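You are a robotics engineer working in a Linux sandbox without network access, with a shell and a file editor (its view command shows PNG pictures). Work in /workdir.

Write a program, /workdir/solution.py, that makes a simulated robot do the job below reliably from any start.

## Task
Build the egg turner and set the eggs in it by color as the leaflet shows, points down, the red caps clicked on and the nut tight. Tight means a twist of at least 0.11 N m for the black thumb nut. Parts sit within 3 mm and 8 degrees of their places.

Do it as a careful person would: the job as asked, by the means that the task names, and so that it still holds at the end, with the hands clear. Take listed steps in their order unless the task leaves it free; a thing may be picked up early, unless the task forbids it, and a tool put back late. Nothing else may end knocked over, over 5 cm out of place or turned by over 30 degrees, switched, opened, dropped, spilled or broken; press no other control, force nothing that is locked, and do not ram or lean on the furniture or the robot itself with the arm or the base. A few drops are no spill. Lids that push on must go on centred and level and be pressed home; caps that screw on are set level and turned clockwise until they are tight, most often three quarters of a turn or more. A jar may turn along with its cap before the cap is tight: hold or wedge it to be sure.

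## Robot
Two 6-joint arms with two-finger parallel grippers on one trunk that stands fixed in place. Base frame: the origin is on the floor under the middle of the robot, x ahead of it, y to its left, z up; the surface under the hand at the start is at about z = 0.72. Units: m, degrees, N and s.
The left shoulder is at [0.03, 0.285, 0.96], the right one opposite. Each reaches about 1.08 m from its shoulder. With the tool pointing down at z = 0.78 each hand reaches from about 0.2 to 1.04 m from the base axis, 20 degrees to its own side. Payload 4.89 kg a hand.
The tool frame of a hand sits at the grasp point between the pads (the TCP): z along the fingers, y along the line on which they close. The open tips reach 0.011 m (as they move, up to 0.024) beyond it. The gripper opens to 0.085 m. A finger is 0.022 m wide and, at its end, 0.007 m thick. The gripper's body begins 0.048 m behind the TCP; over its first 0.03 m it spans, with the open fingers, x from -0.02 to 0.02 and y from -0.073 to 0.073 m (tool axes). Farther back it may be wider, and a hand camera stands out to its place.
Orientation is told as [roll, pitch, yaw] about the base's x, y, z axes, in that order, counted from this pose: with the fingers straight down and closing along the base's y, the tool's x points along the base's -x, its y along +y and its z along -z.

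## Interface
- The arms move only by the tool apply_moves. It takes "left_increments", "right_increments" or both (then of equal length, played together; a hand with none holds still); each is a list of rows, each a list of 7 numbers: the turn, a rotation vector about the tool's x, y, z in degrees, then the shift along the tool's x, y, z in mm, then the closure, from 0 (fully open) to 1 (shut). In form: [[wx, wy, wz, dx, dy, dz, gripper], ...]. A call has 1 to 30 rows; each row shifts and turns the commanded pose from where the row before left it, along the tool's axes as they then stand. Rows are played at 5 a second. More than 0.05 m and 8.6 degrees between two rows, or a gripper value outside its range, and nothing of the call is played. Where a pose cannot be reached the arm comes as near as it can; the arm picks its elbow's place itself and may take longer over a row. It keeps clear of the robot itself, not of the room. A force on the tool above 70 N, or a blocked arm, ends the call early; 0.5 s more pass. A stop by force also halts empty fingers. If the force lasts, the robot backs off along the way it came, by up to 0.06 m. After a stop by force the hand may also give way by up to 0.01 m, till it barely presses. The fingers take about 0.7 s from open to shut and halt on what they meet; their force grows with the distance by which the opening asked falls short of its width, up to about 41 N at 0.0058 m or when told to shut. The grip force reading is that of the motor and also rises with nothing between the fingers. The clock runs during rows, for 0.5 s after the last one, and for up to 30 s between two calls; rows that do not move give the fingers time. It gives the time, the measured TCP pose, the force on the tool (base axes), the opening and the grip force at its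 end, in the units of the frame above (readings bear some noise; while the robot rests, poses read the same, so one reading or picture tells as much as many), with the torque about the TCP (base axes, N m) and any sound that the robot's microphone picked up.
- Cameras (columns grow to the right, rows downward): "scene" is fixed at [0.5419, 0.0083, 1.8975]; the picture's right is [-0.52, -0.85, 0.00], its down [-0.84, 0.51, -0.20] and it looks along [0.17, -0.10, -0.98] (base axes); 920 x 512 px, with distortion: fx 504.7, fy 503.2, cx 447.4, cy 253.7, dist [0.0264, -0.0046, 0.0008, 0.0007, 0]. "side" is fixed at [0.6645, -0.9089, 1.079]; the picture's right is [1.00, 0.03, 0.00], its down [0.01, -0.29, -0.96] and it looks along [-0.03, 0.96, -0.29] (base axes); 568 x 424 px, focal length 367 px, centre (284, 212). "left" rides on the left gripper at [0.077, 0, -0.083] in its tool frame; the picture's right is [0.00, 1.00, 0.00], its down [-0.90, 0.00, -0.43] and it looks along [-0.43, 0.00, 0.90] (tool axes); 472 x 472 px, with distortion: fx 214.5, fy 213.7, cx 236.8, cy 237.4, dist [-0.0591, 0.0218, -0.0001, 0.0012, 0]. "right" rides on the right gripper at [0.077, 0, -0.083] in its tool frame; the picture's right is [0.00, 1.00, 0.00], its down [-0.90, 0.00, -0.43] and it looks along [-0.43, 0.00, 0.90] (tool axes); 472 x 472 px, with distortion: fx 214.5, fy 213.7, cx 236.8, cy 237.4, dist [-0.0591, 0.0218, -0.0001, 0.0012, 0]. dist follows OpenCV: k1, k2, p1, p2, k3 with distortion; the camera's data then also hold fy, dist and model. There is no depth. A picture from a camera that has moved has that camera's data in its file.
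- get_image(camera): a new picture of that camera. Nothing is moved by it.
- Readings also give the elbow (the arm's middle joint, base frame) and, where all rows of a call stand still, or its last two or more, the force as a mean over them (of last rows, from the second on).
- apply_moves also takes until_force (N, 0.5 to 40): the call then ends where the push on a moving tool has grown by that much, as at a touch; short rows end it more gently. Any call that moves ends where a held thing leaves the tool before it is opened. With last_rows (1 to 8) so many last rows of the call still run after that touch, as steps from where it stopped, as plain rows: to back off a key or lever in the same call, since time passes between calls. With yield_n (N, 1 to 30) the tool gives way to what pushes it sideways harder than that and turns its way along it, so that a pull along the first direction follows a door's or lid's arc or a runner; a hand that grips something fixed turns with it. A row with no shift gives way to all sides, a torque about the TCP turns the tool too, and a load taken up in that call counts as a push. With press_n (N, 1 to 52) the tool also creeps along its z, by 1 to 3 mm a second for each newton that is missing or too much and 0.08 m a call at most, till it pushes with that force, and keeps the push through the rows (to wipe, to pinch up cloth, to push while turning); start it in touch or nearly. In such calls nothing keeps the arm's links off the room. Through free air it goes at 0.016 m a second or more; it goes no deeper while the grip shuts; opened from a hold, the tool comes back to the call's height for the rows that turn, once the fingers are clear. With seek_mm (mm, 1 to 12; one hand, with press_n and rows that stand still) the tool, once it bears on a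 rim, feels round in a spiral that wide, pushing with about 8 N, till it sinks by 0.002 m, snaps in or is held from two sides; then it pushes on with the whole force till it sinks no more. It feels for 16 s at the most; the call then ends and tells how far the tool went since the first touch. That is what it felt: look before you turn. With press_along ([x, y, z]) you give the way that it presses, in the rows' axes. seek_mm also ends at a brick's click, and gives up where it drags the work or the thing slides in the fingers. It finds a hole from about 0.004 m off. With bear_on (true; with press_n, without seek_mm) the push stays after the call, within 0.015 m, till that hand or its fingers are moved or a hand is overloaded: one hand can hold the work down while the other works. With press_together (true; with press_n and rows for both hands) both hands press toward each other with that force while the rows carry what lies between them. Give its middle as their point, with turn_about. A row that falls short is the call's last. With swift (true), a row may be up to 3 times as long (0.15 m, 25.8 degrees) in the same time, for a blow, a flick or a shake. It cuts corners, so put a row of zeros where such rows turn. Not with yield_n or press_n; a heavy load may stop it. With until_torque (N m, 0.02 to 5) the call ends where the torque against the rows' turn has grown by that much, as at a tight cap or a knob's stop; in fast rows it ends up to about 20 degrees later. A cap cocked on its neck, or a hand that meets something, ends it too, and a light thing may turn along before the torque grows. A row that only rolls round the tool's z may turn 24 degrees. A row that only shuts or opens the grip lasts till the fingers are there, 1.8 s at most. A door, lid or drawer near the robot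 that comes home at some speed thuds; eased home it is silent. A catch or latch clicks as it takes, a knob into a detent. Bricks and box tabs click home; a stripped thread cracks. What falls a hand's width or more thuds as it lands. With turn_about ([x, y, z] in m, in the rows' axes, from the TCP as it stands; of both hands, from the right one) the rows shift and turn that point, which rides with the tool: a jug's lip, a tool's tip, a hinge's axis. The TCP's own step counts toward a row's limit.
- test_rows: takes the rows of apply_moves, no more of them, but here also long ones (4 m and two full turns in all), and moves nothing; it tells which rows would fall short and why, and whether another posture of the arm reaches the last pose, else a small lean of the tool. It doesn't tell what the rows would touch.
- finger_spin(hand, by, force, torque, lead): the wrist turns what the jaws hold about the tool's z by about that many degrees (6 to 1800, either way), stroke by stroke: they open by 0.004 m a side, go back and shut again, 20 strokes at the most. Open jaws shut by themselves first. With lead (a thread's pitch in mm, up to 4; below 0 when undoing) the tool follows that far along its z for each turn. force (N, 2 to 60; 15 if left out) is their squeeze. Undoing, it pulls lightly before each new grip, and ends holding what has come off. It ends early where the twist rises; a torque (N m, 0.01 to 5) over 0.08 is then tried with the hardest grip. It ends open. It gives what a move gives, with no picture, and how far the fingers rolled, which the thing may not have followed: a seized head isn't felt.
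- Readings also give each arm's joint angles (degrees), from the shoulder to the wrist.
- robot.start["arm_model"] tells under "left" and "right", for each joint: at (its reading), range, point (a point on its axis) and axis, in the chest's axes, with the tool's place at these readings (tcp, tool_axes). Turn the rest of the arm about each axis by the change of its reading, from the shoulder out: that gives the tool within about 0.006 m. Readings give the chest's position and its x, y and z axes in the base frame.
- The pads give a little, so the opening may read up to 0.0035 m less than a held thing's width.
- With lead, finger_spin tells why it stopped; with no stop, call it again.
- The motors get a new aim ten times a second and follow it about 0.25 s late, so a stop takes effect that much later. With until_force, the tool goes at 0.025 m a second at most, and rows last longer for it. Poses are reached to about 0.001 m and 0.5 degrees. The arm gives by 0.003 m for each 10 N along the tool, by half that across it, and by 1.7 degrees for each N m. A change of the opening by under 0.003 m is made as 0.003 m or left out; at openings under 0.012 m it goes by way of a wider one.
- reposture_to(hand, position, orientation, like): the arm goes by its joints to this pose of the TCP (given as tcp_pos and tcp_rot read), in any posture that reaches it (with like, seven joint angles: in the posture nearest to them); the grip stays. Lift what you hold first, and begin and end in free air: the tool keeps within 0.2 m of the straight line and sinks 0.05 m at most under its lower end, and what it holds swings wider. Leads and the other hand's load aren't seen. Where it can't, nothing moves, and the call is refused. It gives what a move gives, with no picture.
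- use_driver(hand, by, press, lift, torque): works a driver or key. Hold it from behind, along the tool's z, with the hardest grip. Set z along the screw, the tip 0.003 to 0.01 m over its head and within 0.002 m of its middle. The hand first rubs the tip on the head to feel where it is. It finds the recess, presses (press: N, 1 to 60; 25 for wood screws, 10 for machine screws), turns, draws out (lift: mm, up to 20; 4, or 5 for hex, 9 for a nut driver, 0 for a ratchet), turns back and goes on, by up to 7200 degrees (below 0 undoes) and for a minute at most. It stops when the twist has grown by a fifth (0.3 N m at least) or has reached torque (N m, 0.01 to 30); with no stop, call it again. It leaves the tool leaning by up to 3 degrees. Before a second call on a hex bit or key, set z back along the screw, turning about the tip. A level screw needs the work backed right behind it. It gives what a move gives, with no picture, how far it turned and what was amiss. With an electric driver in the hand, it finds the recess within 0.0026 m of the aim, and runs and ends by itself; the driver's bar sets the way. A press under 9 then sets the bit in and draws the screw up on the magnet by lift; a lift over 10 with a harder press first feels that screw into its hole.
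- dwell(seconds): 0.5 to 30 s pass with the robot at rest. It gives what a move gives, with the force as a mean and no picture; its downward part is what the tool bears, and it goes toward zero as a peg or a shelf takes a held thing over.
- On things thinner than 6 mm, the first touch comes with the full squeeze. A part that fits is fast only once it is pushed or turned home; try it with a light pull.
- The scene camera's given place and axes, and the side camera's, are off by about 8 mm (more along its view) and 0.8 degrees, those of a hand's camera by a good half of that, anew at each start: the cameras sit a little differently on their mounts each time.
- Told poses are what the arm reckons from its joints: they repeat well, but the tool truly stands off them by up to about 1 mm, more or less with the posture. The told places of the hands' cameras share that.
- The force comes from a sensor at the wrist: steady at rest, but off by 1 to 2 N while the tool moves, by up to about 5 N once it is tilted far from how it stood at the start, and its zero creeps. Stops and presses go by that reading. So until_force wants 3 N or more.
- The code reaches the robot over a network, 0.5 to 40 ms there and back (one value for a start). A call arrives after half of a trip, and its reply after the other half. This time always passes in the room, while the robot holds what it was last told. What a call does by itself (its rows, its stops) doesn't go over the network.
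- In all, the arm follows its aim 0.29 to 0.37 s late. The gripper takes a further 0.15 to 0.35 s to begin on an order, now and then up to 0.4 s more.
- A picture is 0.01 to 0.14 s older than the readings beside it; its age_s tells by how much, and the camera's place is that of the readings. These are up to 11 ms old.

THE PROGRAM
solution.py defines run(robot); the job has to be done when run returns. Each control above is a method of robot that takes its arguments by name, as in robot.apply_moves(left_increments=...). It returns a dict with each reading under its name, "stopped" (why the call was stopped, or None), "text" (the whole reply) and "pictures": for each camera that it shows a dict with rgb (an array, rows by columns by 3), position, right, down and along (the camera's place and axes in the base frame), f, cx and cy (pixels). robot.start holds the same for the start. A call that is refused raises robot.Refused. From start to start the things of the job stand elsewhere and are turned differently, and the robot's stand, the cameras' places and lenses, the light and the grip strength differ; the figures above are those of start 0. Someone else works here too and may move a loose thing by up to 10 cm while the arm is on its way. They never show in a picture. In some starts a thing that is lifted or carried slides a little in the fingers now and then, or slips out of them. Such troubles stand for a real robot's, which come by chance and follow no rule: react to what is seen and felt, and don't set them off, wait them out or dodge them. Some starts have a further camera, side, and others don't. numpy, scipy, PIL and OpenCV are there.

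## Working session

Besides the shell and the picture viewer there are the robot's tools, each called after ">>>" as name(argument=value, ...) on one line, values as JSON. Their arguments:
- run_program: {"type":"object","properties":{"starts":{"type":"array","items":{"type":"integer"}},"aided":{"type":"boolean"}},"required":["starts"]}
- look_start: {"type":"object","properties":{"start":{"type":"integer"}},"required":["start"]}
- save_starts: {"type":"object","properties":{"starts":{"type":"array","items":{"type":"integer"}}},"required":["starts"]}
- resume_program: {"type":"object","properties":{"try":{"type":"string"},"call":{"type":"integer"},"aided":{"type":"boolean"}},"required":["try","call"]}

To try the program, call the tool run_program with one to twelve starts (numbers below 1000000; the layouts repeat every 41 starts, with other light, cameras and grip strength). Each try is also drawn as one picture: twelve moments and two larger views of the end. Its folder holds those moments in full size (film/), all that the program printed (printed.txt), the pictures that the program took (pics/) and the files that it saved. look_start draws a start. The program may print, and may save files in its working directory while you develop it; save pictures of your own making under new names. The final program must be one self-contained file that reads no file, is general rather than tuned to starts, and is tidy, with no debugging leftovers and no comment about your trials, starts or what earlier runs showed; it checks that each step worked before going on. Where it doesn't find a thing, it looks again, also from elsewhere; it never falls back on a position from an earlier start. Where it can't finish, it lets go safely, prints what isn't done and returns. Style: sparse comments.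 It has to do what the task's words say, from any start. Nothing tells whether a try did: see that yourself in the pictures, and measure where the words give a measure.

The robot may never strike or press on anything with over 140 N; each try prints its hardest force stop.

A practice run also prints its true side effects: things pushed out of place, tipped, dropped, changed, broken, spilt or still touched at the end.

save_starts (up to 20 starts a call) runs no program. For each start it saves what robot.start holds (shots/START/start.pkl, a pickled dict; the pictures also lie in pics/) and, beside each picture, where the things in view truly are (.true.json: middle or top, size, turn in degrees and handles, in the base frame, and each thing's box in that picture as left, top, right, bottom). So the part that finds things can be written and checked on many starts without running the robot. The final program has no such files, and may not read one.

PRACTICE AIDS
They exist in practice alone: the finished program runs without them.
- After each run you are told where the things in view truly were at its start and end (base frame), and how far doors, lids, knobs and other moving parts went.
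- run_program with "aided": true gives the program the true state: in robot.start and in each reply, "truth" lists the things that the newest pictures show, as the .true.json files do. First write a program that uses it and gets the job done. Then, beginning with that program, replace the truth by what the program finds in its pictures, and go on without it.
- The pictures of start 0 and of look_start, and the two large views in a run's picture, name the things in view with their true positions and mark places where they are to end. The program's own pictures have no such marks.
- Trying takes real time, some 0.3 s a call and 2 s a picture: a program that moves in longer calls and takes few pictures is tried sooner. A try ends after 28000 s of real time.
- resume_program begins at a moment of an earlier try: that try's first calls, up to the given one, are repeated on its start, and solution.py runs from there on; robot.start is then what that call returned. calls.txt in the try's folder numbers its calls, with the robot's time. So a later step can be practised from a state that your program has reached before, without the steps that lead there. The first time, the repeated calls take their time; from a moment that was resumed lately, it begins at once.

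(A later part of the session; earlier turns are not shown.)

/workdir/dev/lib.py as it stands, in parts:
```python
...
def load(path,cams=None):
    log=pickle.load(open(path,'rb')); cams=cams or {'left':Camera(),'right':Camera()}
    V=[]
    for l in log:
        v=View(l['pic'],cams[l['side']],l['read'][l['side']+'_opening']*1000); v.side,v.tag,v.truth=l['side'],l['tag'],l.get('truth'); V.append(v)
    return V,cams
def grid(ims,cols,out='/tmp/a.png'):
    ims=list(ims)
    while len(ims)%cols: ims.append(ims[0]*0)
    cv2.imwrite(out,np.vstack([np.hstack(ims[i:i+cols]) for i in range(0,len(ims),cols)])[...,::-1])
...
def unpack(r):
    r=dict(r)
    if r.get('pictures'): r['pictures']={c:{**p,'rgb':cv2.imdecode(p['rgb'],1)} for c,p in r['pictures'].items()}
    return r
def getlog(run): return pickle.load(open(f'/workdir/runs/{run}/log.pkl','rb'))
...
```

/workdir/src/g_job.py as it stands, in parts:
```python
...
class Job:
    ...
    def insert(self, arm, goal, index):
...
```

```bash
cd /workdir; cat src/g_job.py
```

```text
# ---------------------------------------------------------------- the job

ANY_YAW = range(0, 360, 15)
HOVER = 70.0
EGG_SQUEEZE = 40.0
TRIM = stiffness((1, 1, 0.15, 0.02, 0.02, 0.2))


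class Mishap(Exception):
    """Something went wrong that another attempt may mend."""


class Step(Goal):
    def __init__(self, name, kind, frame, place, yaws, entry, steepest=70.0):
        super().__init__(frame, [flat(*place, yaw) for yaw in yaws], entry, steepest)
        self.name, self.kind, self.thing = name, kind, None


def leaflet_steps(frame):
    slots = list(enumerate(SLOTS, 1))
    return ([Step(f"cradle {n}", CRADLE, frame, (0, y, CRADLE_SEAT), [0], 42) for n, y in slots]
            + [Step("motor", MOTOR, frame, (LINK_X, POCKET_Y, PLATE), [90, -90], 16),
               Step("link bar", BAR, frame, (LINK_X, 0, BAR_SEAT), [90, -90], 19)]
            + [Step(f"cap {n}", CAP, frame, (LINK_X, y, BAR_TOP), ANY_YAW, 12) for n, y in slots]
            + [Step("thumb nut", NUT, frame, (LINK_X, POCKET_Y, BAR_TOP), ANY_YAW, 10, steepest=4.5)]
            + [Step(f"{side} {kind.name}", kind, frame, (x, y, CRADLE_SEAT + EGG_IN_RING), ANY_YAW, 22)
               for side, x in (("back", RING_X), ("front", -RING_X)) for kind, y in zip(EGGS, SLOTS)])


def centred(hold, pinch, kind):
    """How a thing lies in the hand once the jaws have squared and centred it."""
    if pinch.across is not None:
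        way = hold[:3, :3] @ pinch.across
        R = turn(swing(way, Y * np.sign(way[1])))
    else:
        R = np.eye(3) if kind in EGGS else turn(swing(hold[:3, 2], hold[:3, 2] * (1, 0, 1)))
    R = R @ hold[:3, :3]
    return pose(apply(hold, pinch.middle) * (1, 0, 1) - R @ pinch.middle, R)


class Job:
    def __init__(self, robot):
        self.robot, self.scene, self.steps = robot, Scene(), []
        self.arms = [Arm(robot, side) for side in ("left", "right")]
        self.active = self.arms[0]

    # ------------------------------------------------------------ getting about

    def park(self, arm):
        goal = hand_pose((420, arm.sign * 680, 1020), arm.sign * 30)
        if norm((arm.now - goal)[:3, 3]) > 40:
            arm.play(route(arm, goal, self.scene.besides()))

    def travel(self, arm, goal):
        self.active = arm
        self.park(self.arms[arm is self.arms[0]])
        for _ in range(2):
            stopped = arm.play(route(arm, goal, self.scene.besides(arm.held)))
            self.check_hold(arm)
            if not stopped:
                return
        if norm((arm.now - goal)[:3, 3]) > 15:
            raise Mishap("the way was blocked")

    def check_hold(self, arm):
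        if arm.held and arm.opening < arm.gripped - 1.5:
            thing = self.forget_hold(arm)
            self.find_again(thing)
            raise Mishap(f"the {thing.kind.name} slipped out")

    def forget_hold(self, arm):
        thing, arm.held = arm.held, None
        return thing

    # ------------------------------------------------------------ looking

    def look_from(self, x, left_y, right_y, z):
        paths = [arm.between(arm.now, arm.within_reach(hand_pose((x, y, z)), 20))
                 for arm, y in zip(self.arms, (left_y, right_y))]
        self.arms[0].play(paths[0], (self.arms[1], paths[1]))
        return [arm.look() for arm in self.arms]

    def outlook(self, arm, spot, height, roll):
        """A pose from which the arm's camera looks down on a spot, as near to it as is in reach and clear."""
        out = unit((spot - arm.shoulder) * (1, 1, 0))
        for back in range(0, 400, 20):
            T = hand_pose((*(spot - back * out)[:2], TABLE + height), np.degrees(np.arctan2(out[1], out[0])) + roll)
            if arm.reaches(T, 10) and hand_gap(arm, T, OPEN, self.scene.besides(arm.held), 20.0) > 15:
                break
        return arm.within_reach(T, 10)

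    def inspect(self, spot, height, rolls=(-50, 50), arm=None):
        """Pictures of a spot from several sides."""
        arm = arm or min(self.arms, key=lambda a: norm((self.outlook(a, spot, height, 0)[:3, 3] - spot)[:2])
                         + 50 * (a is not self.active) + norm(spot - a.shoulder) / 20)
        views = []
        for roll in rolls:
            self.travel(arm, self.outlook(arm, spot, height, roll))
            views.append(arm.look())
        return views

    def survey(self):
        scene, pictures = self.scene, self.robot.start["pictures"]
        views = [View(pictures[arm.side], arm.camera, arm.opening) for arm in self.arms if arm.side in pictures]
        for stand in ((520, 330, -200, 1080), (700, 250, -150, 1120), (600, 600, 100, 1120), (600, 0, -500, 1120)):
            views += self.look_from(*stand)
            if scene.find_frame(views):
                break
        else:
            raise Mishap("the frame wasn't found")
        x, y, _ = scene.frame.middle
        views += self.look_from(x, y + 300, y - 350, 1060)
        for arm in self.arms[::-1]:
            close = self.inspect(scene.frame.middle - 10 * X, 195, (-70, 0, 70), arm)
            fit = calibrate(arm.camera, [v for v in views if v.camera is arm.camera] + close, scene.frame)
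            scene.frame.at = fit.at
            views.append(close[1])
        scene.find_table(views)
        scene.gather(views)
        self.search(scene.frame.middle)

    def search(self, near):
        """Looks for what is missing, first near a place and then farther and farther from it."""
        scene = self.scene
        grid = [np.array([x, y, TABLE]) for x in range(400, 1101, 175) for y in range(-800, 1100, 230)]
        for spot in [near] + sorted(filter(scene.on_table, grid), key=lambda p: norm(p - near)):
            if not scene.missing():
                return
            scene.gather(self.inspect(spot, 230), spot)

    def find_again(self, thing):
        thing.lost, thing.base = True, None
        self.search(thing.middle)

    # ------------------------------------------------------------ taking things

    def plan(self, things, goal, arms=None):
        costs = {arm: 4.0 * (arm is not self.active) for arm in arms or self.arms}
        return best_plan(costs, things, goal, self.scene)

    def approach(self, plan, goal):
        """Brings the hand over the thing and plans anew on what it sees there, till the plan stands."""
        arm, thing = plan.arm, plan.thing
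        for _ in range(4):
            arm.shape_jaws(plan.opening)
            self.travel(arm, arm.within_reach(raised(plan.grasp, HOVER), 1.0))
            prior = stiffness((8, 8, 1, 3, 3, 6)) if thing.kind in EGGS else FLAT
            if not self.scene.refit(thing, [arm.look()], prior, 6):
                self.find_again(thing)
                raise Mishap(f"the {thing.kind.name} wasn't where it had been")
            old, plan = plan, self.plan([thing], goal, [arm])
            if plan is None:
                break
            change = inv(old.grasp) @ plan.grasp
            if norm(change[:3, 3]) < 15 and norm(turn_of(change[:3, :3])) < 20:
                return plan
        raise Mishap(f"no way to take the {thing.kind.name} showed")

    def pick(self, plan):
        arm, thing, pinch = plan.arm, plan.thing, plan.pinch
        arm.shape_jaws(plan.opening)
        arm.play([arm.within_reach(raised(plan.grasp, h), 1.0) for h in (HOVER - 5, HOVER - 15)])
        arm.play([arm.within_reach(raised(plan.grasp, h), 1.0) for h in np.arange(HOVER - 20, -1, -5)], until_force=5)
        if arm.now[2, 3] - plan.grasp[2, 3] > 3:
            arm.rise(HOVER)
            self.find_again(thing)
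            raise Mishap(f"the fingers met something over the {thing.kind.name}")
        arm.jaws(EGG_SQUEEZE if thing.kind in EGGS else 0)
        if not -3.5 < arm.opening - pinch.width < 3.5:
            arm.jaws(plan.opening)
            arm.rise(HOVER)
            self.find_again(thing)
            raise Mishap(f"the fingers missed the {thing.kind.name}")
        arm.held, arm.hold = thing, centred(inv(arm.now) @ thing.at, pinch, thing.kind)
        arm.gripped, thing.base = arm.opening, None
        arm.rise(40)
        self.check_hold(arm)
        self.refit_hold(arm, arm.look())

    def refit_hold(self, arm, view):
        """Measures how the thing lies in the hand."""
        thing = arm.held
        give = (6, 0.3, 4, 5, 5, 5) if thing.kind in EGGS else (6, 0.3, 4, 0.5, 8, 0.5)
        fit = best_fit(thing, [view], stiffness(give, arm.now[:3, :3]), 4, self.scene.covers([view], thing))
        if fit.sharp > 0.3:
            thing.at, arm.hold = fit.at, inv(arm.now) @ fit.at

    # ------------------------------------------------------------ putting them down

    def aim(self, arm, goal, index, height):
        return arm.within_reach(raised(goal.pose(index), height) @ inv(arm.hold), 0.5)

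    def height(self, arm, goal, index):
        return arm.held.middle[2] - apply(goal.pose(index), arm.held.shape.centre)[2]

    def line_up(self, arm, goal, index):
        """Looks at the thing in the hand and at its seat, and brings it right over the seat."""
        for _ in range(3):
            view = arm.look()
            self.refit_hold(arm, view)
            if goal.base and not self.scene.refit(goal.base, [view], TRIM, 3):
                pass
            T = self.aim(arm, goal, index, goal.entry + 3)
            off = norm((T - arm.now)[:2, 3]) + abs(T[2, 3] - arm.now[2, 3]) / 5
            arm.go(T, 10)
            if off < 2:
                break
        arm.settle(self.aim(arm, goal, index, goal.entry + 2))
        self.check_hold(arm)

    def lower(self, arm, goal, index, force=5):
        """Lowers the thing till it bears. Gives its height over the seat."""
        top = self.height(arm, goal, index)
        heights = np.r_[np.arange(top - 3, 5, -3.0), np.arange(min(top - 1, 4), -3.1, -1.5)]
        arm.play([self.aim(arm, goal, index, h) for h in heights], until_force=force)
        self.check_hold(arm)
        return self.height(arm, goal, index)

    def insert(self, arm, goal, index):
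        kind = arm.held.kind
        for attempt in range(3):
            self.line_up(arm, goal, index)
            height = self.lower(arm, goal, index)
            if kind is CAP and height < 9:
                arm.play([arm.now] * 10, press_n=50, press_along=(arm.now[:3, :3].T @ -Z).tolist())
                return
            if kind is NUT:
                for _ in range(3):
                    arm.read(self.robot.finger_spin(hand=arm.side, by=1080, force=15, torque=0.16, lead=1.0))
                    if "twist" in arm.reply["text"]:
                        break
                return
            if height < 2.5:
                return
            arm.go(self.aim(arm, goal, index, goal.entry + 5), 10)
        raise Mishap(f"the {kind.name} didn't go in")

    def put(self, arm, goal, width):
        thing = arm.held
        _, index, opening = best_place(arm, thing, arm.hold, goal, width, self.scene.besides(thing), arm.solve(arm.now)[1])
        if index is None:
            raise Mishap(f"the {thing.kind.name} lies badly in the hand")
        self.travel(arm, self.aim(arm, goal, index, goal.entry + 18))
        self.insert(arm, goal, index)
        self.forget_hold(arm)
        arm.jaws(opening)
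        arm.rise(55)
        thing.base = goal.base
        self.scene.refit(thing, [arm.look()], stiffness((2, 2, 1, 4, 4, 4)), 3)
        if goal.base:
            thing.seat = inv(goal.base.at) @ thing.at

    def carry(self, plan, goal):
        plan = self.approach(plan, goal)
        self.pick(plan)
        self.put(plan.arm, goal, plan.pinch.width)
        return plan.thing

    def stopovers(self, thing, goal):
        """Places to set a thing down from which it can be brought on toward the goal, the handiest first."""
        target = goal.pose(0)
        effort = lambda p: max(norm(p - arm.shoulder) for arm in self.arms) + norm(p - target[:3, 3]) / 3
        if thing.kind in EGGS:
            heading = np.degrees(np.arctan2(thing.at[1, 2], thing.at[0, 2]))
            thing.at = flat(*thing.middle, heading) @ pose(R=turn(Y * thing.lean))
            cups = sorted(free_cups(self.scene, thing), key=lambda cup: effort(apply(cup[0].at, cup[1])))
            leans = [a for a in (0, 30, 60, 90, 120) if a == 0 or a < thing.lean + (-25 if thing.base else 25)]
            options = (Goal(board, [flat(*p, yaw) @ leaning_in_cup(lean) for yaw in ANY_YAW], 22)
                       for lean in leans for board, p in cups)
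        else:
            options = itertools.islice(free_spots(self.scene, thing, effort, yaw_of(target)), 8)
        for stopover in options:
            at, thing.at = thing.at, stopover.pose(0)
            onward = thing.lean > 20 or self.plan([thing], goal)
            thing.at = at
            if onward:
                yield stopover

    def attempt(self, step):
        taken = [s.thing for s in self.steps]
        free = [t for t in self.scene.besides(*taken) if t.kind is step.kind]
        if not free:
            self.search(self.scene.frame.middle)
            raise Mishap(f"no {step.kind.name} was found")
        plan = self.plan([t for t in free if t.lean < 20], step)
        if plan:
            step.thing = self.carry(plan, step)
            return
        for thing in free:
            if thing.kind in EGGS:
                views = self.inspect(thing.middle, 120, (-60, 60))
                fit = self.scene.match(thing, views, 4, self.scene.covers(views, thing))
                if fit.score > LEAST[thing.kind]:
                    thing.at = fit.at
            for stopover in self.stopovers(thing, step):
                plan = self.plan([thing], stopover)
                if plan:
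                    self.carry(plan, stopover)
                    return
        raise Mishap(f"no {step.kind.name} can be reached")

    def build(self):
        self.steps = self.steps or leaflet_steps(self.scene.frame)
        for step in self.steps:
            for _ in range(6):
                if step.thing:
                    break
                try:
                    self.attempt(step)
                except Mishap as mishap:
                    print(f"{step.name}: {mishap}")
                    if self.active.held:
                        raise
            if not step.thing:
                raise Mishap(f"{step.name} couldn't be done")


def run(robot):
    job = Job(robot)
    job.survey()
    job.build()
    job.park(job.active)
```

```bash
cd /workdir; cat dev/wrap.py dev/lib.py dev/replay.py dev/mk.sh dev/h1.py; ls runs; tail -60 runs/008_start0/trace.txt | cut -c1-260
```

```text
# ---------------------------------------------------------------- dev only
import pickle as _pickle, time as _time, traceback as _tb, os as _os
np.set_printoptions(precision=2, suppress=True, linewidth=220)
_LOG, _SNAPS, _TRACE, _JOB = [], {}, [], []
_KINDS = {k.name: k for k in [FRAME, LEAFLET, *LOOKS]}


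def _say(*a):
    t = _JOB[0].active.reply['time_s'] if _JOB else 0
    _TRACE.append(f'[{len(_LOG)} {t}] ' + ' '.join(str(x) for x in a))
    if _os.environ.get('ECHO'): print(_TRACE[-1])


def _pack(r):
    r = dict(r)
    if r.get('pictures'):
        r['pictures'] = {c: {**p, 'rgb': cv2.imencode('.png', np.ascontiguousarray(p['rgb']))[1]} for c, p in r['pictures'].items() if c in ('left', 'right')}
    return r


class _Robot:
    def __init__(self, robot):
        self.robot, self.start, self.Refused = robot, robot.start, robot.Refused

    def __getattr__(self, name):
        def call(**kw):
            try:
                r = getattr(self.robot, name)(**kw)
            except self.Refused as e:
                _LOG.append((name, kw, {'refused': str(e)})); _say('REFUSED', name, e); raise
            _LOG.append((name, kw, r if REPLAY else _pack(r)))
            opts = {k: v for k, v in kw.items() if 'increments' not in k and k != 'press_along'}
            extra = {k: v for k, v in r.items() if not k.startswith(('left', 'right', 'chest')) and k not in ('text', 'pictures', 'truth', 'time_s') and v}
            if name != 'get_image' and (extra or opts):
                s = 'right' if 'right_increments' in kw or kw.get('hand') == 'right' else 'left'
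                lines = [l for l in r['text'].split('\n') if not l.startswith(('left', 'right', 'chest', 'time_s'))]
                _say('  ', name, opts, 'z %.1f' % (1000 * r[s + '_tcp_pos'][2]), 'F', r[s + '_ft_force'], 'open', r[s + '_opening'], ' | '.join(l[:70] if 'as was asked' in l else l for l in lines))
            return r
        return call


def _snap(job):
    idx = lambda t: None if t is None else next(i for i, x in enumerate(job.scene.things) if x is t)
    return _pickle.dumps(dict(things=[(t.kind.name, t.at, idx(t.base), t.seat, t.lost) for t in job.scene.things], table=job.scene.table,
        cams=[(a.camera.fix, a.camera.wood, a.bias, a.closure, idx(a.held), a.hold, getattr(a, 'gripped', 0)) for a in job.arms],
        active=job.arms.index(job.active), steps=[idx(s.thing) for s in job.steps]))


def _restore(job, blob):
    d = _pickle.loads(blob); sc = job.scene
    sc.things = [Thing(_KINDS[n], at) for n, at, *_ in d['things']]; get = lambda i: None if i is None else sc.things[i]
    for t, (_, _, b, seat, lost) in zip(sc.things, d['things']): t.base, t.seat, t.lost = get(b), seat, lost
    sc.table, sc.frame, sc.leaflet = d['table'], sc.of(FRAME)[0], (sc.of(LEAFLET) or [None])[0]
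    for a, c in zip(job.arms, d['cams']): a.camera.fix, a.camera.wood, a.bias, a.closure, h, a.hold, a.gripped = c; a.held = get(h)
    job.active, job.steps = job.arms[d['active']], leaflet_steps(sc.frame)
    for s, i in zip(job.steps, d['steps']): s.thing = get(i)


def _rel(job, t):
    T = inv(job.scene.frame.at) @ t.at
    return f'{t.kind.name} {T[:3, 3]} lean {swing(Z, T[:3, 2])[:2]}' + (f' yaw {yaw_of(T):.1f}' if t.kind.period else '')


def _hook(cls, name, before=None, after=None):
    f = getattr(cls, name)
    def g(self, *a, **k):
        x = before(self, *a, **k) if before else None
        r = f(self, *a, **k)
        if after: after(self, r, x, *a, **k)
        return r
    setattr(cls, name, g)


def _attempt(job, step):
    _SNAPS[len(_LOG)] = _snap(job); _say('=== ATTEMPT', step.name)


_best_fit = best_fit
def best_fit(thing, views, prior, doubt, covers):
    f = _best_fit(thing, views, prior, doubt, covers)
    if len(views) == 1 or _os.environ.get('ALLFITS'):
        _say(f'   fit {thing.kind.name} score {f.score:.2f} sharp {f.sharp:.2f} seen {f.seen:.2f} moved', f.thing.middle - thing.middle, turn_of(f.at[:3, :3] @ thing.at[:3, :3].T))
    return f


_hook(Job, '__init__', after=lambda j, r, x, *a: _JOB.insert(0, j))
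_hook(Job, 'attempt', _attempt)
_hook(Job, 'pick', lambda j, p: _say(f' pick {p.arm.side} cost {p.cost:.1f} at', p.grasp[:3, 3], f'lean {angle(p.grasp[:3, 2], -Z):.0f} roll {p.arm.solve(p.grasp)[1]:.0f} thing lean {p.thing.lean:.0f}'),
      lambda j, r, x, p: _say(f' gripped {p.arm.gripped:.1f} force', p.arm.reply[p.arm.side + '_finger_force']))
_hook(Job, 'lower', after=lambda j, r, x, arm, *a, **k: _say(f' lowered to {r:.1f}', _rel(j, arm.held)))
_hook(Job, 'line_up', after=lambda j, r, x, arm, *a: _say(' lined up', _rel(j, arm.held)))
_hook(Job, 'put', lambda j, arm, *a: arm.held, lambda j, r, t, *a: _say(' put', _rel(j, t)))
_hook(Job, 'search', lambda j, p: _say(' search', p, [k.name for k in j.scene.missing()]))
_hook(Scene, 'add', lambda s, t: _say('  add', t.kind.name, t.middle, f'lean {t.lean:.0f} yaw {yaw_of(t.at):.0f}'))
_hook(Mishap, '__init__', lambda m, *a: _say('!!! MISHAP', *a))
_run = run
RESUME = REPLAY = None


def run(robot):
    t0, r = _time.process_time(), _Robot(robot)
    if RESUME:
        old = _pickle.load(open(f'/workdir/runs/{RESUME[0]}/log.pkl', 'rb'))
        r.start = {**old['start'], **{k: v for k, v in robot.start.items() if k != 'pictures'}}
        Job.survey = lambda j: _restore(j, old['snaps'][RESUME[1]])
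    try:
        _run(r)
    except Exception:
        _say(_tb.format_exc()); print(_tb.format_exc()[-200:])
    _say('END cpu %.0f' % (_time.process_time() - t0))
    if not REPLAY:
        _pickle.dump(dict(start=r.start if RESUME else _pack(r.start), calls=_LOG, snaps=_SNAPS, resume=RESUME), open('log.pkl', 'wb'))
        open('trace.txt', 'w').write('\n'.join(_TRACE) + '\n')
import pickle,sys,glob,time,json,os
for f in sorted(glob.glob('/workdir/src/*.py')): exec(compile(open(f).read(),f,'exec'))
np.set_printoptions(precision=2,suppress=True,linewidth=200)
def load(path,cams=None):
    log=pickle.load(open(path,'rb')); cams=cams or {'left':Camera(),'right':Camera()}
    V=[]
    for l in log:
        v=View(l['pic'],cams[l['side']],l['read'][l['side']+'_opening']*1000); v.side,v.tag,v.truth=l['side'],l['tag'],l.get('truth'); V.append(v)
    return V,cams
def grid(ims,cols,out='/tmp/a.png'):
    ims=list(ims)
    while len(ims)%cols: ims.append(ims[0]*0)
    cv2.imwrite(out,np.vstack([np.hstack(ims[i:i+cols]) for i in range(0,len(ims),cols)])[...,::-1])
def draw(v,things,size=500,pad=15,full=False,text='',others=(),all_edges=True,gamma=0.7):
    pts=[]
    for t in things:
        P,M,o=t.shape.edges(apply(inv(t.at),v.eye)); ok,uv=v.shows(apply(t.at,P),v.cover([x for x in others if x is not t])); k=v.inside(uv,0)&(apply(inv(v.at)@t.at,P)[:,2]>10)&(o|all_edges); pts.append((uv[k],o[k],ok[k]))
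    uv,o,ok=joined(pts) if pts else (np.zeros((0,2)),[],[])
    lo,hi=(np.zeros(2),v.size*1.) if full or not len(uv) else (np.maximum(uv.min(0)-pad,0),np.minimum(uv.max(0)+pad,471)); s=size/(hi-lo).max()
    im=cv2.warpAffine((255*(v.image/255.)**gamma).astype(np.uint8),np.array([[s,0,-lo[0]*s],[0,s,-lo[1]*s]]),(size,size),flags=cv2.INTER_CUBIC)
    for p,a,k in zip((uv-lo)*s,o,ok): cv2.circle(im,(int(p[0]*16),int(p[1]*16)),9 if full else 14,((0,255,0) if a else (255,0,255)) if k else (255,0,0),-1,cv2.LINE_AA,4)
    cv2.putText(im,text,(4,14),0,0.5,(255,255,0),1); return im
PAL=dict(wood=(120,90,50),white=(255,255,255),blue=(120,220,255),navy=(0,0,255),red=(255,0,0),board=(90,0,60),black=(0,0,0),yellow=(255,255,0),brown=(135,40,-50))
def classes(v): return np.clip(sum(v.colour(k)[...,None]*np.array(c) for k,c in PAL.items()),0,255).astype(np.uint8)
KINDS={'cradle':CRADLE,'motor':MOTOR,'bar':BAR,'cap':CAP,'nut':NUT,'frame':FRAME,'board':BOARD}
def true_things(truth):
    out=[]
    for t in truth:
        w=t['name'].split(); k=EGGS[EGG_ORDER.index(w[0])] if w[-1]=='egg' else KINDS[w[-1]]
        R=turn(Z*(t['yaw']+90*(k in(CRADLE,FRAME)))); c=np.array(t['centre'])*1000
        th=Thing(k,pose(c-R@k.shape.centre*(1,1,1) - (0,0,0),R)); th.tilt=t['tilt']; out.append(th)
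    return out
def unpack(r):
    r=dict(r)
    if r.get('pictures'): r['pictures']={c:{**p,'rgb':cv2.imdecode(p['rgb'],1)} for c,p in r['pictures'].items()}
    return r
def getlog(run): return pickle.load(open(f'/workdir/runs/{run}/log.pkl','rb'))
def rpose(r,side): return pose(1000*np.array(r[side+'_tcp_pos']),Rotation.from_euler("xyz", r[side + "_tcp_rot"], degrees=True).as_matrix()@DOWN)
import pickle,sys,cv2,numpy as np
class Done(BaseException): pass
class Fake:
    class Refused(Exception): pass
    def __init__(self,log,stop=None):
        self.log,self.k,self.stop=log,0,stop; self.start=self.un(log['start']); self.truth=self.start.get('truth')
    def un(self,r):
        r=dict(r)
        if r.get('pictures'): r['pictures']={c:{**p,'rgb':cv2.imdecode(p['rgb'],1)} for c,p in r['pictures'].items()}
        return r
    def __getattr__(self,name):
        def call(**kw):
            if self.k>=len(self.log['calls']) or self.k==self.stop: raise Done()
            n,k,r=self.log['calls'][self.k]; self.k+=1
            if n!=name: print('diverged at',self.k,n,name); raise Done()
            if 'refused' in r: raise self.Refused(r['refused'])
            if r.get('truth'): self.truth=r['truth']
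            return self.un(r)
        return call
def replay(run,patch=None,stop=None,src=None):
    G={'__name__':'sol'}; exec(compile(open(src or f'/workdir/runs/{run}/solution.py').read(),'solution.py','exec'),G); G['REPLAY']=True
    f=Fake(pickle.load(open(f'/workdir/runs/{run}/log.pkl','rb')),stop); G['FAKE']=f
    if patch: patch(G)
    try: G['run'](f)
    except Done: pass
    return G
#!/bin/bash
# mk.sh [extra files...]  -> solution.py with dev wrapper
cd /workdir; cat src/*.py dev/wrap.py "$@" > solution.py; python3 -c "import ast;ast.parse(open('solution.py').read())"
# dump in-hand cases
import sys; sys.path.insert(0,'/workdir/dev'); from replay import *
for run in sys.argv[1:]:
    D=[]
    def patch(G):
        def before(j,arm,view):
            f=G['FAKE']; t=arm.held
            if getattr(arm,'_h',(0,))[0] is not t or arm._h[2]!=arm.gripped: arm._h=(t,arm.hold,arm.gripped)
            D.append(dict(call=f.k,side=arm.side,kind=t.kind.name,hold0=arm._h[1],tool=arm.now,opening=arm.opening,fix=arm.camera.fix,wood=arm.camera.wood,truth=f.log['calls'][f.k-1][2].get('truth'),frame=j.scene.frame.at,others=[(o.kind.name,o.at) for o in j.scene.besides(t)]))
        G['_hook'](G['Job'],'refit_hold',before)
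    replay(run,patch); pickle.dump(D,open(f'/tmp/hold_{run}.pkl','wb')); print(run,len(D))
003_start0
004_start0
005_start14
005_start17
005_start24
005_start25
005_start39
005_start9
006_start0
007_start0
007_start5
008_start0
008_start21
[257 470.4]    apply_moves {'until_force': 5} z 759.6 F [0.1, -0.3, 0.7] open 0.0588 
[260 475.7]    fit brown egg score 0.66 sharp 0.84 seen 0.81 moved [ 0.28 -0.01  0.47] [2.74 0.79 0.08]
[260 475.7]  gripped 42.4 force 7.6
[262 479.9]    fit brown egg score 0.62 sharp 0.78 seen 0.83 moved [ 0.59  0.16 -0.67] [-0.49  1.18 -0.03]
[262 479.9]    fit frame score 0.90 sharp 0.91 seen 0.26 moved [ 0.25 -0.04 -0.  ] [-0.   -0.   -0.01]
[264 481.2]    fit brown egg score 0.63 sharp 0.86 seen 0.82 moved [ 0.08 -0.03  0.11] [1.08 1.19 0.02]
[264 481.2]    fit frame score 0.90 sharp 0.90 seen 0.23 moved [-0.08  0.15  0.01] [-0.   -0.    0.02]
[268 485.1]  lined up brown egg [ 37.37 104.38  68.58] lean [-0.15  0.25]
[269 485.1]    apply_moves {'until_force': 5} z 773.8 F [0.0, -0.2, 1.2] open 0.0424 
[269 488.0]  lowered to -2.7 brown egg [ 37.43 105.36  41.6 ] lean [ 0.24 -0.05]
[272 490.4]    fit brown egg score 0.79 sharp 0.86 seen 1.00 moved [ 0.17 -0.26  0.29] [ 0.88 -1.26  0.01]
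[272 490.4]  put brown egg [ 37.6  105.11  41.89] lean [ 1.12 -1.31]
[272 490.4] === ATTEMPT front white egg
[274 493.4]    fit white egg score 0.95 sharp 0.95 seen 1.00 moved [ 0.14 -1.12  0.01] [0.47 0.52 0.03]
[274 493.4]  pick right cost 0.5 at [ 576.47 -202.65  760.34] lean 0 roll -9 thing lean 1
[276 494.9]    apply_moves {'until_force': 5} z 760.6 F [0.2, -0.3, 0.5] open 0.0595 
[279 500.4]    fit white egg score 0.77 sharp 0.90 seen 0.82 moved [ 0.32  0.01 -0.36] [1.89 1.68 0.06]
[279 500.4]  gripped 42.4 force 8.0
[281 503.3]    fit white egg score 0.50 sharp 0.93 seen 0.82 moved [ 0.09  0.02 -0.15] [-0.29  0.16 -0.01]
[281 503.3]    fit frame score 0.90 sharp 0.90 seen 0.28 moved [-0.56  0.44 -0.07] [ 0.    0.   -0.03]
[283 504.7]    fit white egg score 0.50 sharp 0.89 seen 0.82 moved [-0.04 -0.01  0.09] [-0.29 -0.17 -0.01]
[283 504.7]    fit frame score 0.88 sharp 0.88 seen 0.35 moved [ 0.3  -0.1   0.05] [-0.   -0.    0.02]
[287 508.5]  lined up white egg [-36.86 -35.08  67.92] lean [-0.12  0.27]
[288 508.5]    apply_moves {'until_force': 5} z 775.4 F [-0.4, -0.4, 0.7] open 0.0424 
[288 511.4]  lowered to -1.9 white egg [-36.97 -35.08  42.42] lean [ 0.31 -0.13]
[291 513.8]    fit white egg score 0.69 sharp 0.95 seen 1.00 moved [ 0.35 -0.04  0.24] [ 0.26 -0.63 -0.01]
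[291 513.8]  put white egg [-36.63 -35.12  42.66] lean [ 0.57 -0.76]
[291 513.8] === ATTEMPT front blue egg
[293 516.8]    fit blue egg score 0.95 sharp 0.95 seen 1.00 moved [-1.   -1.25 -0.3 ] [-0.48  0.46  0.07]
[293 516.8]  pick right cost 0.9 at [ 802.67 -372.56  770.8 ] lean 4 roll 7 thing lean 4
[295 518.2]    apply_moves {'until_force': 5} z 770.3 F [-0.2, -0.7, 0.9] open 0.0595 
[298 523.9]    fit blue egg score 0.70 sharp 0.83 seen 0.83 moved [ 0.43 -0.07 -0.88] [-1.53  3.66 -0.  ]
[298 523.9]  gripped 42.9 force 10.4
[300 528.0]    fit blue egg score 0.50 sharp 0.58 seen 0.82 moved [ 3.59  2.59 -8.29] [-1.27 -4.84  0.55]
[300 528.0]    fit frame score 0.81 sharp 0.84 seen 0.32 moved [ 0.31  0.54 -0.06] [ 0.   -0.   -0.03]
[302 529.2]    fit blue egg score 0.49 sharp 0.50 seen 0.83 moved [ 1.19  0.96 -3.87] [ 0.81 -4.88  0.24]
[302 529.2]    fit frame score 0.77 sharp 0.83 seen 0.20 moved [-0.15 -1.06 -0.02] [ 0.   -0.   -0.03]
[304 530.4]    fit blue egg score 0.57 sharp 0.61 seen 0.83 moved [-0.12 -0.18  0.44] [-0.88 -0.94 -0.02]
[304 530.4]    fit frame score 0.90 sharp 0.92 seen 0.38 moved [0.7  0.38 0.05] [-0.   -0.    0.04]
[308 534.3]  lined up blue egg [-37.14  35.01  68.25] lean [ 0.09 -0.15]
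[309 534.3]    apply_moves {'until_force': 5} z 787.2 F [-0.3, -0.7, 0.0] open 0.0429 
[309 537.2]  lowered to -1.9 blue egg [-36.85  34.62  42.43] lean [-0.08  0.33]
[312 539.6]    fit blue egg score 0.76 sharp 0.82 seen 1.00 moved [0.55 2.4  1.02] [-3.86  5.5   0.04]
[312 539.6]  put blue egg [-36.3   37.02  43.45] lean [-3.94  5.84]
[312 539.6] === ATTEMPT front brown egg
[314 542.5]    fit brown egg score 0.91 sharp 0.92 seen 1.00 moved [-0.31 -1.92 -0.4 ] [-0.41 -1.09 -0.19]
[314 542.5]  pick right cost 0.8 at [ 804.05 -298.15  770.31] lean 1 roll 16 thing lean 3
[316 544.0]    apply_moves {'until_force': 5} z 771.5 F [-0.2, -0.5, 0.6] open 0.0595 
[319 549.7]    fit brown egg score 0.77 sharp 0.92 seen 0.82 moved [ 0.51  0.04 -0.51] [-1.16  1.81 -0.03]
[319 549.7]  gripped 42.4 force 10.7
[321 553.6]    fit brown egg score 0.66 sharp 0.88 seen 0.79 moved [ 0.27  0.24 -0.4 ] [-0.46  0.65 -0.01]
[321 553.6]    fit frame score 0.92 sharp 0.95 seen 0.22 moved [-0.81  0.24 -0.01] [-0.   -0.    0.02]
[323 554.9]    fit brown egg score 0.64 sharp 0.88 seen 0.75 moved [ 0.28  0.25 -0.46] [-0.61  0.63 -0.02]
[323 554.9]    fit frame score 0.84 sharp 0.84 seen 0.07 moved [0.51 0.1  0.01] [ 0. -0.  0.]
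[327 558.7]  lined up brown egg [-36.86 105.31  68.19] lean [-0.19  0.15]
[328 558.7]    apply_moves {'until_force': 5} z 777.4 F [-0.1, -0.1, 0.9] open 0.0424 
[328 561.6]  lowered to -1.8 brown egg [-36.98 104.8   42.49] lean [-0.19  0.15]
[331 564.0]    fit brown egg score 0.76 sharp 0.90 seen 1.00 moved [ 0.03  0.22 -0.22] [-0.06  0.06 -0.01]
[331 564.0]  put brown egg [-36.95 105.02  42.27] lean [-0.25  0.21]
[332 570.1] END cpu 43
```

```bash
cd /workdir; grep -n -A40 "ATTEMPT thumb" runs/008_start0/trace.txt | cut -c1-420 | head -40; grep -n -A22 "ATTEMPT cap 1" runs/008_start0/trace.txt | cut -c1-330
```

```text
153:[196 295.2] === ATTEMPT thumb nut
154-[198 299.4]    fit thumb nut score 0.87 sharp 0.92 seen 1.00 moved [-0.74 -0.86 -0.01] [-0.   -0.    0.06]
155-[198 299.4]  pick right cost 0.2 at [ 883.1  -375.57  746.17] lean 0 roll 51 thing lean 0
156-[200 300.8]    apply_moves {'until_force': 5} z 746.8 F [0.0, -0.3, 0.8] open 0.0421 
157-[203 306.3]    fit thumb nut score 0.86 sharp 0.88 seen 0.54 moved [ 0.7   0.65 -2.65] [-1.31  1.33  0.  ]
158-[203 306.3]  gripped 25.5 force 40.8
159-[205 308.9]    fit thumb nut score 0.75 sharp 0.85 seen 0.54 moved [ 0.01  0.11 -0.27] [-0.61  0.37 -0.  ]
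160-[205 308.9]    fit frame score 0.82 sharp 0.83 seen 0.49 moved [-0.7   1.55  0.  ] [ 0.   -0.    0.29]
161-[207 310.2]    fit thumb nut score 0.74 sharp 0.83 seen 0.54 moved [ 0.08  0.07 -0.09] [ 0.05 -0.01  0.  ]
162-[207 310.2]    fit frame score 0.79 sharp 0.80 seen 0.35 moved [ 0.56 -1.14 -0.07] [ 0.   -0.   -0.05]
163-[208 311.2]  lined up thumb nut [  75.14 -104.95   85.59] lean [ 0.   -0.07]
164-[209 311.2]    apply_moves {'until_force': 5} z 826.9 F [0.5, 0.2, 1.6] open 0.0255 stopped in row 6 (right hand): the force on the tool changed by as muc
165-[209 312.9]  lowered to 6.0 thumb nut [  75.19 -104.57   77.99] lean [-0.05 -0.16]
166-[210 312.9]    finger_spin {'hand': 'right', 'by': 1080, 'force': 15, 'torque': 0.16, 'lead': 1.0} z 829.9 F [0.2, -0.9, 0.7] open 0.0385 fingers rolled: 1080.0 | strokes: 7
167-[211 381.7]    finger_spin {'hand': 'right', 'by': 1080, 'force': 15, 'torque': 0.16, 'lead': 1.0} z 834.2 F [0.4, -0.3, 0.7] open 0.0 fingers rolled: 200.0 | strokes: 2 | stopped: the grip shut on nothing
168-[212 413.3]    finger_spin {'hand': 'right', 'by': 1080, 'force': 15, 'torque': 0.16, 'lead': 1.0} z 834.2 F [0.3, -0.5, 0.3] open 0.0 fingers rolled: 0.0 | strokes: 0 | stopped: the jaws are shut, and hold nothing
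169-[215 417.9]    fit thumb nut score 0.06 sharp 0.29 seen 1.00 moved [-0.09  1.17  0.06] [-0.45 -0.03  0.  ]
170-[215 417.9]  put thumb nut [  75.76 -105.82   85.29] lean [0.62 0.43]
171-[215 417.9] === ATTEMPT back white egg
172-[217 420.4]    fit white egg score 0.95 sharp 0.95 seen 1.00 moved [-0.77 -0.63 -0.55] [ 0.66 -0.57  0.12]
173-[217 420.4]  pick right cost 0.8 at [ 869.02 -269.42  760.55] lean 0 roll -1 thing lean 2
174-[219 421.7]    apply_moves {'until_force': 5} z 761.4 F [0.5, -0.1, 0.7] open 0.0588 
175-[222 427.2]    fit white egg score 0.79 sharp 0.90 seen 0.82 moved [ 0.33  0.02 -0.69] [2.18 2.37 0.11]
176-[222 427.2]  gripped 42.4 force 6.7
177-[224 430.6]    fit white egg score 0.50 sharp 0.92 seen 0.82 moved [ 0.06  0.   -0.1 ] [0.27 0.24 0.  ]
178-[224 430.6]    fit frame score 0.77 sharp 0.79 seen 0.41 moved [-0.25 -0.16 -0.04] [-0.   -0.   -0.07]
179-[226 431.9]    fit white egg score 0.52 sharp 0.93 seen 0.82 moved [ 0.06  0.01 -0.08] [-0.02  0.2   0.01]
180-[226 431.9]    fit frame score 0.73 sharp 0.76 seen 0.37 moved [ 0.06  0.27 -0.08] [ 0.   -0.   -0.03]
181-[230 435.7]  lined up white egg [ 36.98 -35.09  68.15] lean [-0.07  0.12]
182-[231 435.7]    apply_moves {'until_force': 5} z 776.6 F [0.0, -0.7, 1.1] open 0.0424 
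183-[231 438.6]  lowered to -1.7 white egg [ 36.97 -34.8   42.55] lean [-0.07  0.13]
184-[234 441.0]    fit white egg score 0.70 sharp 0.93 seen 1.00 moved [-0.06 -0.21 -0.17] [ 0.27 -1.8   0.  ]
185-[234 441.0]  put white egg [ 36.9  -35.    42.38] lean [ 0.2  -1.67]
186-[234 441.0] === ATTEMPT back blue egg
187-[236 443.6]    fit blue egg score 0.95 sharp 0.95 seen 1.00 moved [-0.71 -0.07 -0.15] [ 0.69 -0.72  0.03]
188-[236 443.6]  pick right cost 0.4 at [ 728.8  -221.57  770.28] lean 0 roll -6 thing lean 1
189-[238 445.1]    apply_moves {'until_force': 5} z 770.6 F [0.3, -0.4, 1.0] open 0.0588 
190-[241 450.6]    fit blue egg score 0.73 sharp 0.81 seen 0.85 moved [ 0.19 -0.06 -0.7 ] [0.46 1.56 0.03]
191-[241 450.6]  gripped 42.9 force 8.1
192-[243 453.8]    fit blue egg score 0.72 sharp 0.90 seen 0.85 moved [ 0.17  0.02 -0.12] [-0.18  0.27  0.  ]
105:[135 208.1] === ATTEMPT cap 1
106-[138 219.5]    fit cap score 0.72 sharp 0.72 seen 1.00 moved [-1.23 -1.52 -0.01] [-0.    0.    0.45]
107-[138 219.5]  pick right cost 1.9 at [ 946.21 -167.    747.58] lean 4 roll 53 thing lean 0
108-[140 221.1]    apply_moves {'until_force': 5} z 747.3 F [-0.5, -0.2, 0.4] open 0.032 
109-[143 226.5]    fit cap score 0.78 sharp 0.87 seen 0.42 moved [ 0.35  0.51 -1.25] [ 0.09 -0.01 -0.  ]
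110-[143 226.5]  gripped 15.6 force 40.8
111-[145 228.9]    fit cap score 0.70 sharp 0.84 seen 0.43 moved [ 0.26  0.97 -1.39] [-1.2   0.3  -0.01]
112-[145 228.9]    fit frame score 0.69 sharp 0.79 seen 0.56 moved [ 0.63 -0.66  0.01] [ 0.   -0.    0.19]
113-[147 230.2]    fit cap score 0.76 sharp 0.84 seen 0.43 moved [-0.07 -0.08  0.13] [ 0.12 -0.06  0.  ]
114-[147 230.2]    fit frame score 0.62 sharp 0.79 seen 0.57 moved [ 0.82 -0.88 -0.05] [ 0.   -0.    0.02]
115-[151 234.1]  lined up cap [ 74.64 -34.49  86.36] lean [-0.3   0.22]
116-[152 234.1]    apply_moves {'until_force': 5} z 823.0 F [-0.1, -0.4, 2.1] open 0.0156 stopped in row 8 (right hand): the force on the tool changed by as muc
117-[152 236.4]  lowered to 1.3 cap [ 75.21 -35.53  73.28] lean [ 0.03 -0.08]
118-[153 236.4]    apply_moves {'press_n': 50} z 817.7 F [-9.0, -3.2, 49.2] open 0.0156 heard: snap
119-[156 242.4]    fit cap score 0.72 sharp 0.72 seen 0.68 moved [0.71 2.69 1.25] [ 1.56 -1.09  0.06]
120-[156 242.4]  put cap [ 77.59 -31.51  69.26] lean [ 1.82 -2.17]
121-[156 242.4] === ATTEMPT cap 2
122-[158 246.5]    fit cap score 0.81 sharp 0.81 seen 1.00 moved [-0.87 -0.9  -0.01] [0.   0.   1.31]
123-[158 246.5]  pick right cost 3.6 at [ 923.59 -108.95  748.15] lean 8 roll 4 thing lean 0
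124-[160 248.1]    apply_moves {'until_force': 5} z 748.1 F [0.1, -0.3, 1.0] open 0.0325 
125-[163 253.7]    fit cap score 0.66 sharp 0.89 seen 0.45 moved [ 0.6   0.2  -1.08] [-0.26  0.99  0.  ]
126-[163 253.7]  gripped 15.6 force 40.7
127-[165 257.5]    fit cap score 0.75 sharp 0.90 seen 0.45 moved [ 0.1   0.29 -0.27] [ 0.27 -0.09 -0.  ]
```

```bash
cd /workdir; cat > dev/m1.py <<'E'
import sys; sys.path.insert(0,'/workdir/dev'); from lib import *
log=getlog(sys.argv[1]); ims=[]
for k in map(int,sys.argv[3:]):
    r=unpack(log['calls'][k-1][2]); 
    for c,p in r['pictures'].items():
        im=(255*(p['rgb']/255.)**0.75).astype(np.uint8).copy(); cv2.putText(im,f'{k} {c}',(4,14),0,0.5,(255,255,0),1); ims.append(im)
grid(ims,int(sys.argv[2]))
E
python3 - <<'E'
import sys; sys.path.insert(0,'/workdir/dev'); from lib import *
log=getlog('008_start0')
print([k+1 for k,c in enumerate(log['calls']) if c[0]=='get_image'])
print([(k+1,list(c[2].get('pictures') or [])) for k,c in enumerate(log['calls'])][292:312])
E
python3 dev/m1.py 008_start0 3 293 298 300 302 304 312
```

```text
[2, 3, 5, 6, 9, 11, 13, 16, 18, 20, 22, 27, 29, 31, 39, 41, 46, 48, 50, 58, 60, 65, 67, 69, 77, 80, 85, 87, 89, 96, 104, 107, 114, 116, 118, 123, 125, 127, 135, 138, 143, 145, 147, 156, 158, 163, 165, 167, 176, 178, 183, 185, 187, 196, 198, 203, 205, 207, 215, 217, 222, 224, 226, 234, 236, 241, 243, 245, 253, 255, 260, 262, 264, 272, 274, 279, 281, 283, 291, 293, 298, 300, 302, 304, 312, 314, 319, 321, 323, 331]
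[(293, ['right']), (294, []), (295, []), (296, []), (297, []), (298, ['right']), (299, []), (300, ['right']), (301, []), (302, ['right']), (303, []), (304, ['right']), (305, []), (306, []), (307, []), (308, []), (309, []), (310, []), (311, []), (312, ['right'])]
```

View /tmp/a.png

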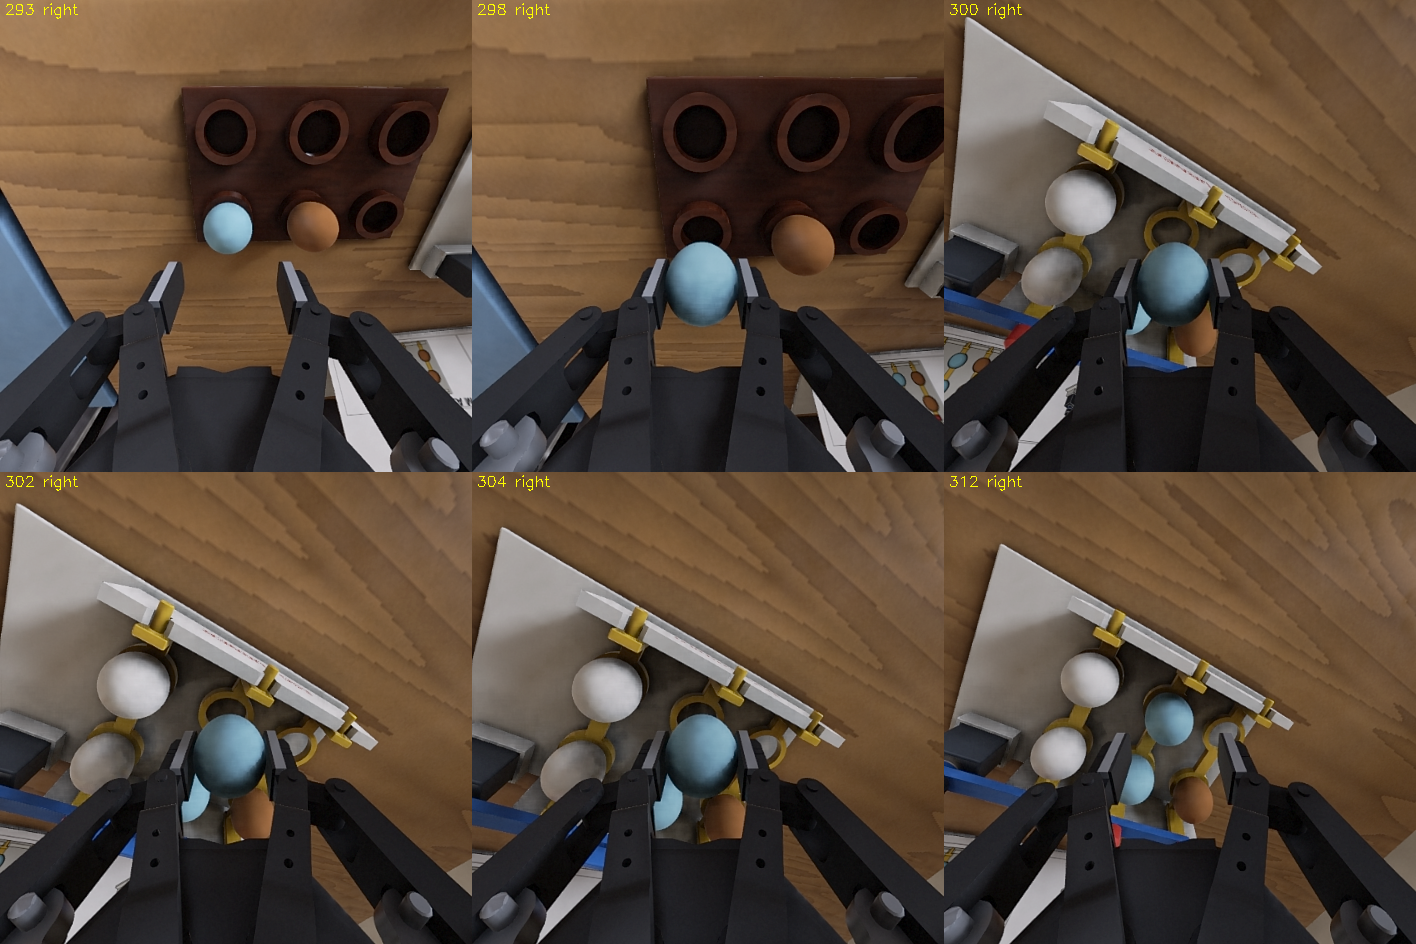

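```bash
cd /workdir; ls /tmp/hold_* ; python3 - <<'E'
import sys; sys.path.insert(0,'/workdir/dev'); from lib import *
log=getlog('008_start0')
r=log['calls'][292][2]; print([k for k in r]); print({k:v for k,v in r['pictures']['right'].items() if k!='rgb'})
print(log['calls'][209][2]['text'])
print(log['calls'][152][2]['text'][-300:])
log=getlog('008_start21')
for k,(n,kw,r) in enumerate(log['calls']):
    if r.get('stopped') or r.get('heard'): print(k+1,r.get('stopped'),r.get('heard'))
import glob,collections
c=collections.Counter()
for s in range(40):
    seen={}
    for f in glob.glob(f'/workdir/shots/{s}/pics/*.true.json'):
        d=json.load(open(f)); d=d if isinstance(d,list) else d.get('things',d)
        for t in d: seen[t['name']]=t
    for n,t in seen.items(): c[(n.split()[-1],int(round(t.get('tilt',0)/10)*10))]+=1
print(sorted(c.items()))
print(list(seen.values())[:2])
E
```

```text
/tmp/hold_008_start0.pkl
/tmp/hold_008_start21.pkl
['stopped', 'text', 'taken', 'truth', 'pictures']
{'position': array([ 0.72, -0.37,  0.92]), 'right': array([0.  , 1.  , 0.03]), 'down': array([ 0.87, -0.02,  0.49]), 'along': array([ 0.49,  0.03, -0.87]), 'f': 214.5, 'cx': 236.8, 'cy': 237.4, 'fy': 213.7, 'dist': array([-0.06,  0.02, -0.  ,  0.  ,  0.  ]), 'model': 'radial', 'age_s': 0.116}
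time_s: 381.7
left_tcp_pos: [0.4178, 0.6794, 1.0186]
left_tcp_rot: [-0.1, -0.1, 30.0]
left_ft_force: [-0.1, 0.2, -0.7]
left_mean force: [-0.21, 0.15, -0.58]
left_torque: [-0.03, -0.01, 0.02]
left_opening: 0.0179
left_finger_force: 0.1
left_joint angles: [-53.7, -7.0, 0.0, 115.0, 108.1, 89.8, -23.7]
left_elbow: [0.0351, 0.374, 1.3823]
right_tcp_pos: [0.8631, -0.1091, 0.8299]
right_tcp_rot: [0.4, 2.0, -119.7]
right_ft_force: [0.2, -0.9, 0.7]
right_mean force: [0.35, -0.48, 0.81]
right_torque: [0.12, 0.04, 0.01]
right_opening: 0.0385
right_finger_force: 0.1
right_joint angles: [11.9, 59.4, 0.0, 46.4, 107.5, 88.7, 131.6]
right_elbow: [0.417, -0.3379, 1.1759]
chest position: [0.0001, -0.0, 0.96]
chest axes: [[1.0, 0.0, 0.0], [0.0, 1.0, 0.0], [0.0, 0.0, 1.0]]
fingers rolled: 1080.0
strokes: 7
orce: 40.2
right_joint angles: [15.5, 64.5, 0.0, 39.1, 107.3, 85.5, -58.7]
right_elbow: [0.4278, -0.311, 1.1429]
right joints allow a turn about the tool's z of: [230.0, -110.0]
chest position: [-0.0014, -0.0, 0.9599]
chest axes: [[1.0, 0.0, 0.0016], [0.0, 1.0, 0.0], [-0.0016, 0.0, 1.0]]
heard: snap
36 stopped in row 8 (left hand): the held thing left the tool; the commanded pose is now the measured one None
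58 stopped in row 3 (left hand): the force on the tool changed by as much as was asked; the commanded pose now lies on the row's line, as far along as the tool got None
67 stopped in row 8 (left hand): the force on the tool changed by as much as was asked; the commanded pose now lies on the row's line, as far along as the tool got None
78 stopped in row 3 (left hand): the force on the tool changed by as much as was asked; the commanded pose now lies on the row's line, as far along as the tool got None
[(('bar', 0), 40), (('board', 0), 20), (('cap', 0), 40), (('cradle', 0), 40), (('egg', 0), 106), (('egg', 40), 1), (('egg', 70), 2), (('egg', 80), 7), (('egg', 90), 1), (('egg', 100), 2), (('egg', 110), 1), (('frame', 0), 20), (('motor', 0), 40), (('nut', 0), 40)]
[{'name': 'yellow egg cradle', 'centre': [0.797, 0.67, 0.752], 'size': [0.046, 0.188, 0.064], 'yaw': -108.0, 'tilt': 0, 'foot_top_z': [0.72, 0.784], 'box': [289, 308, 312, 362]}, {'name': 'turner motor', 'centre': [0.432, -0.058, 0.758], 'size': [0.04, 0.03, 0.076], 'yaw': 65.0, 'tilt': 0, 'foot_top_z': [0.72, 0.796]}]
```

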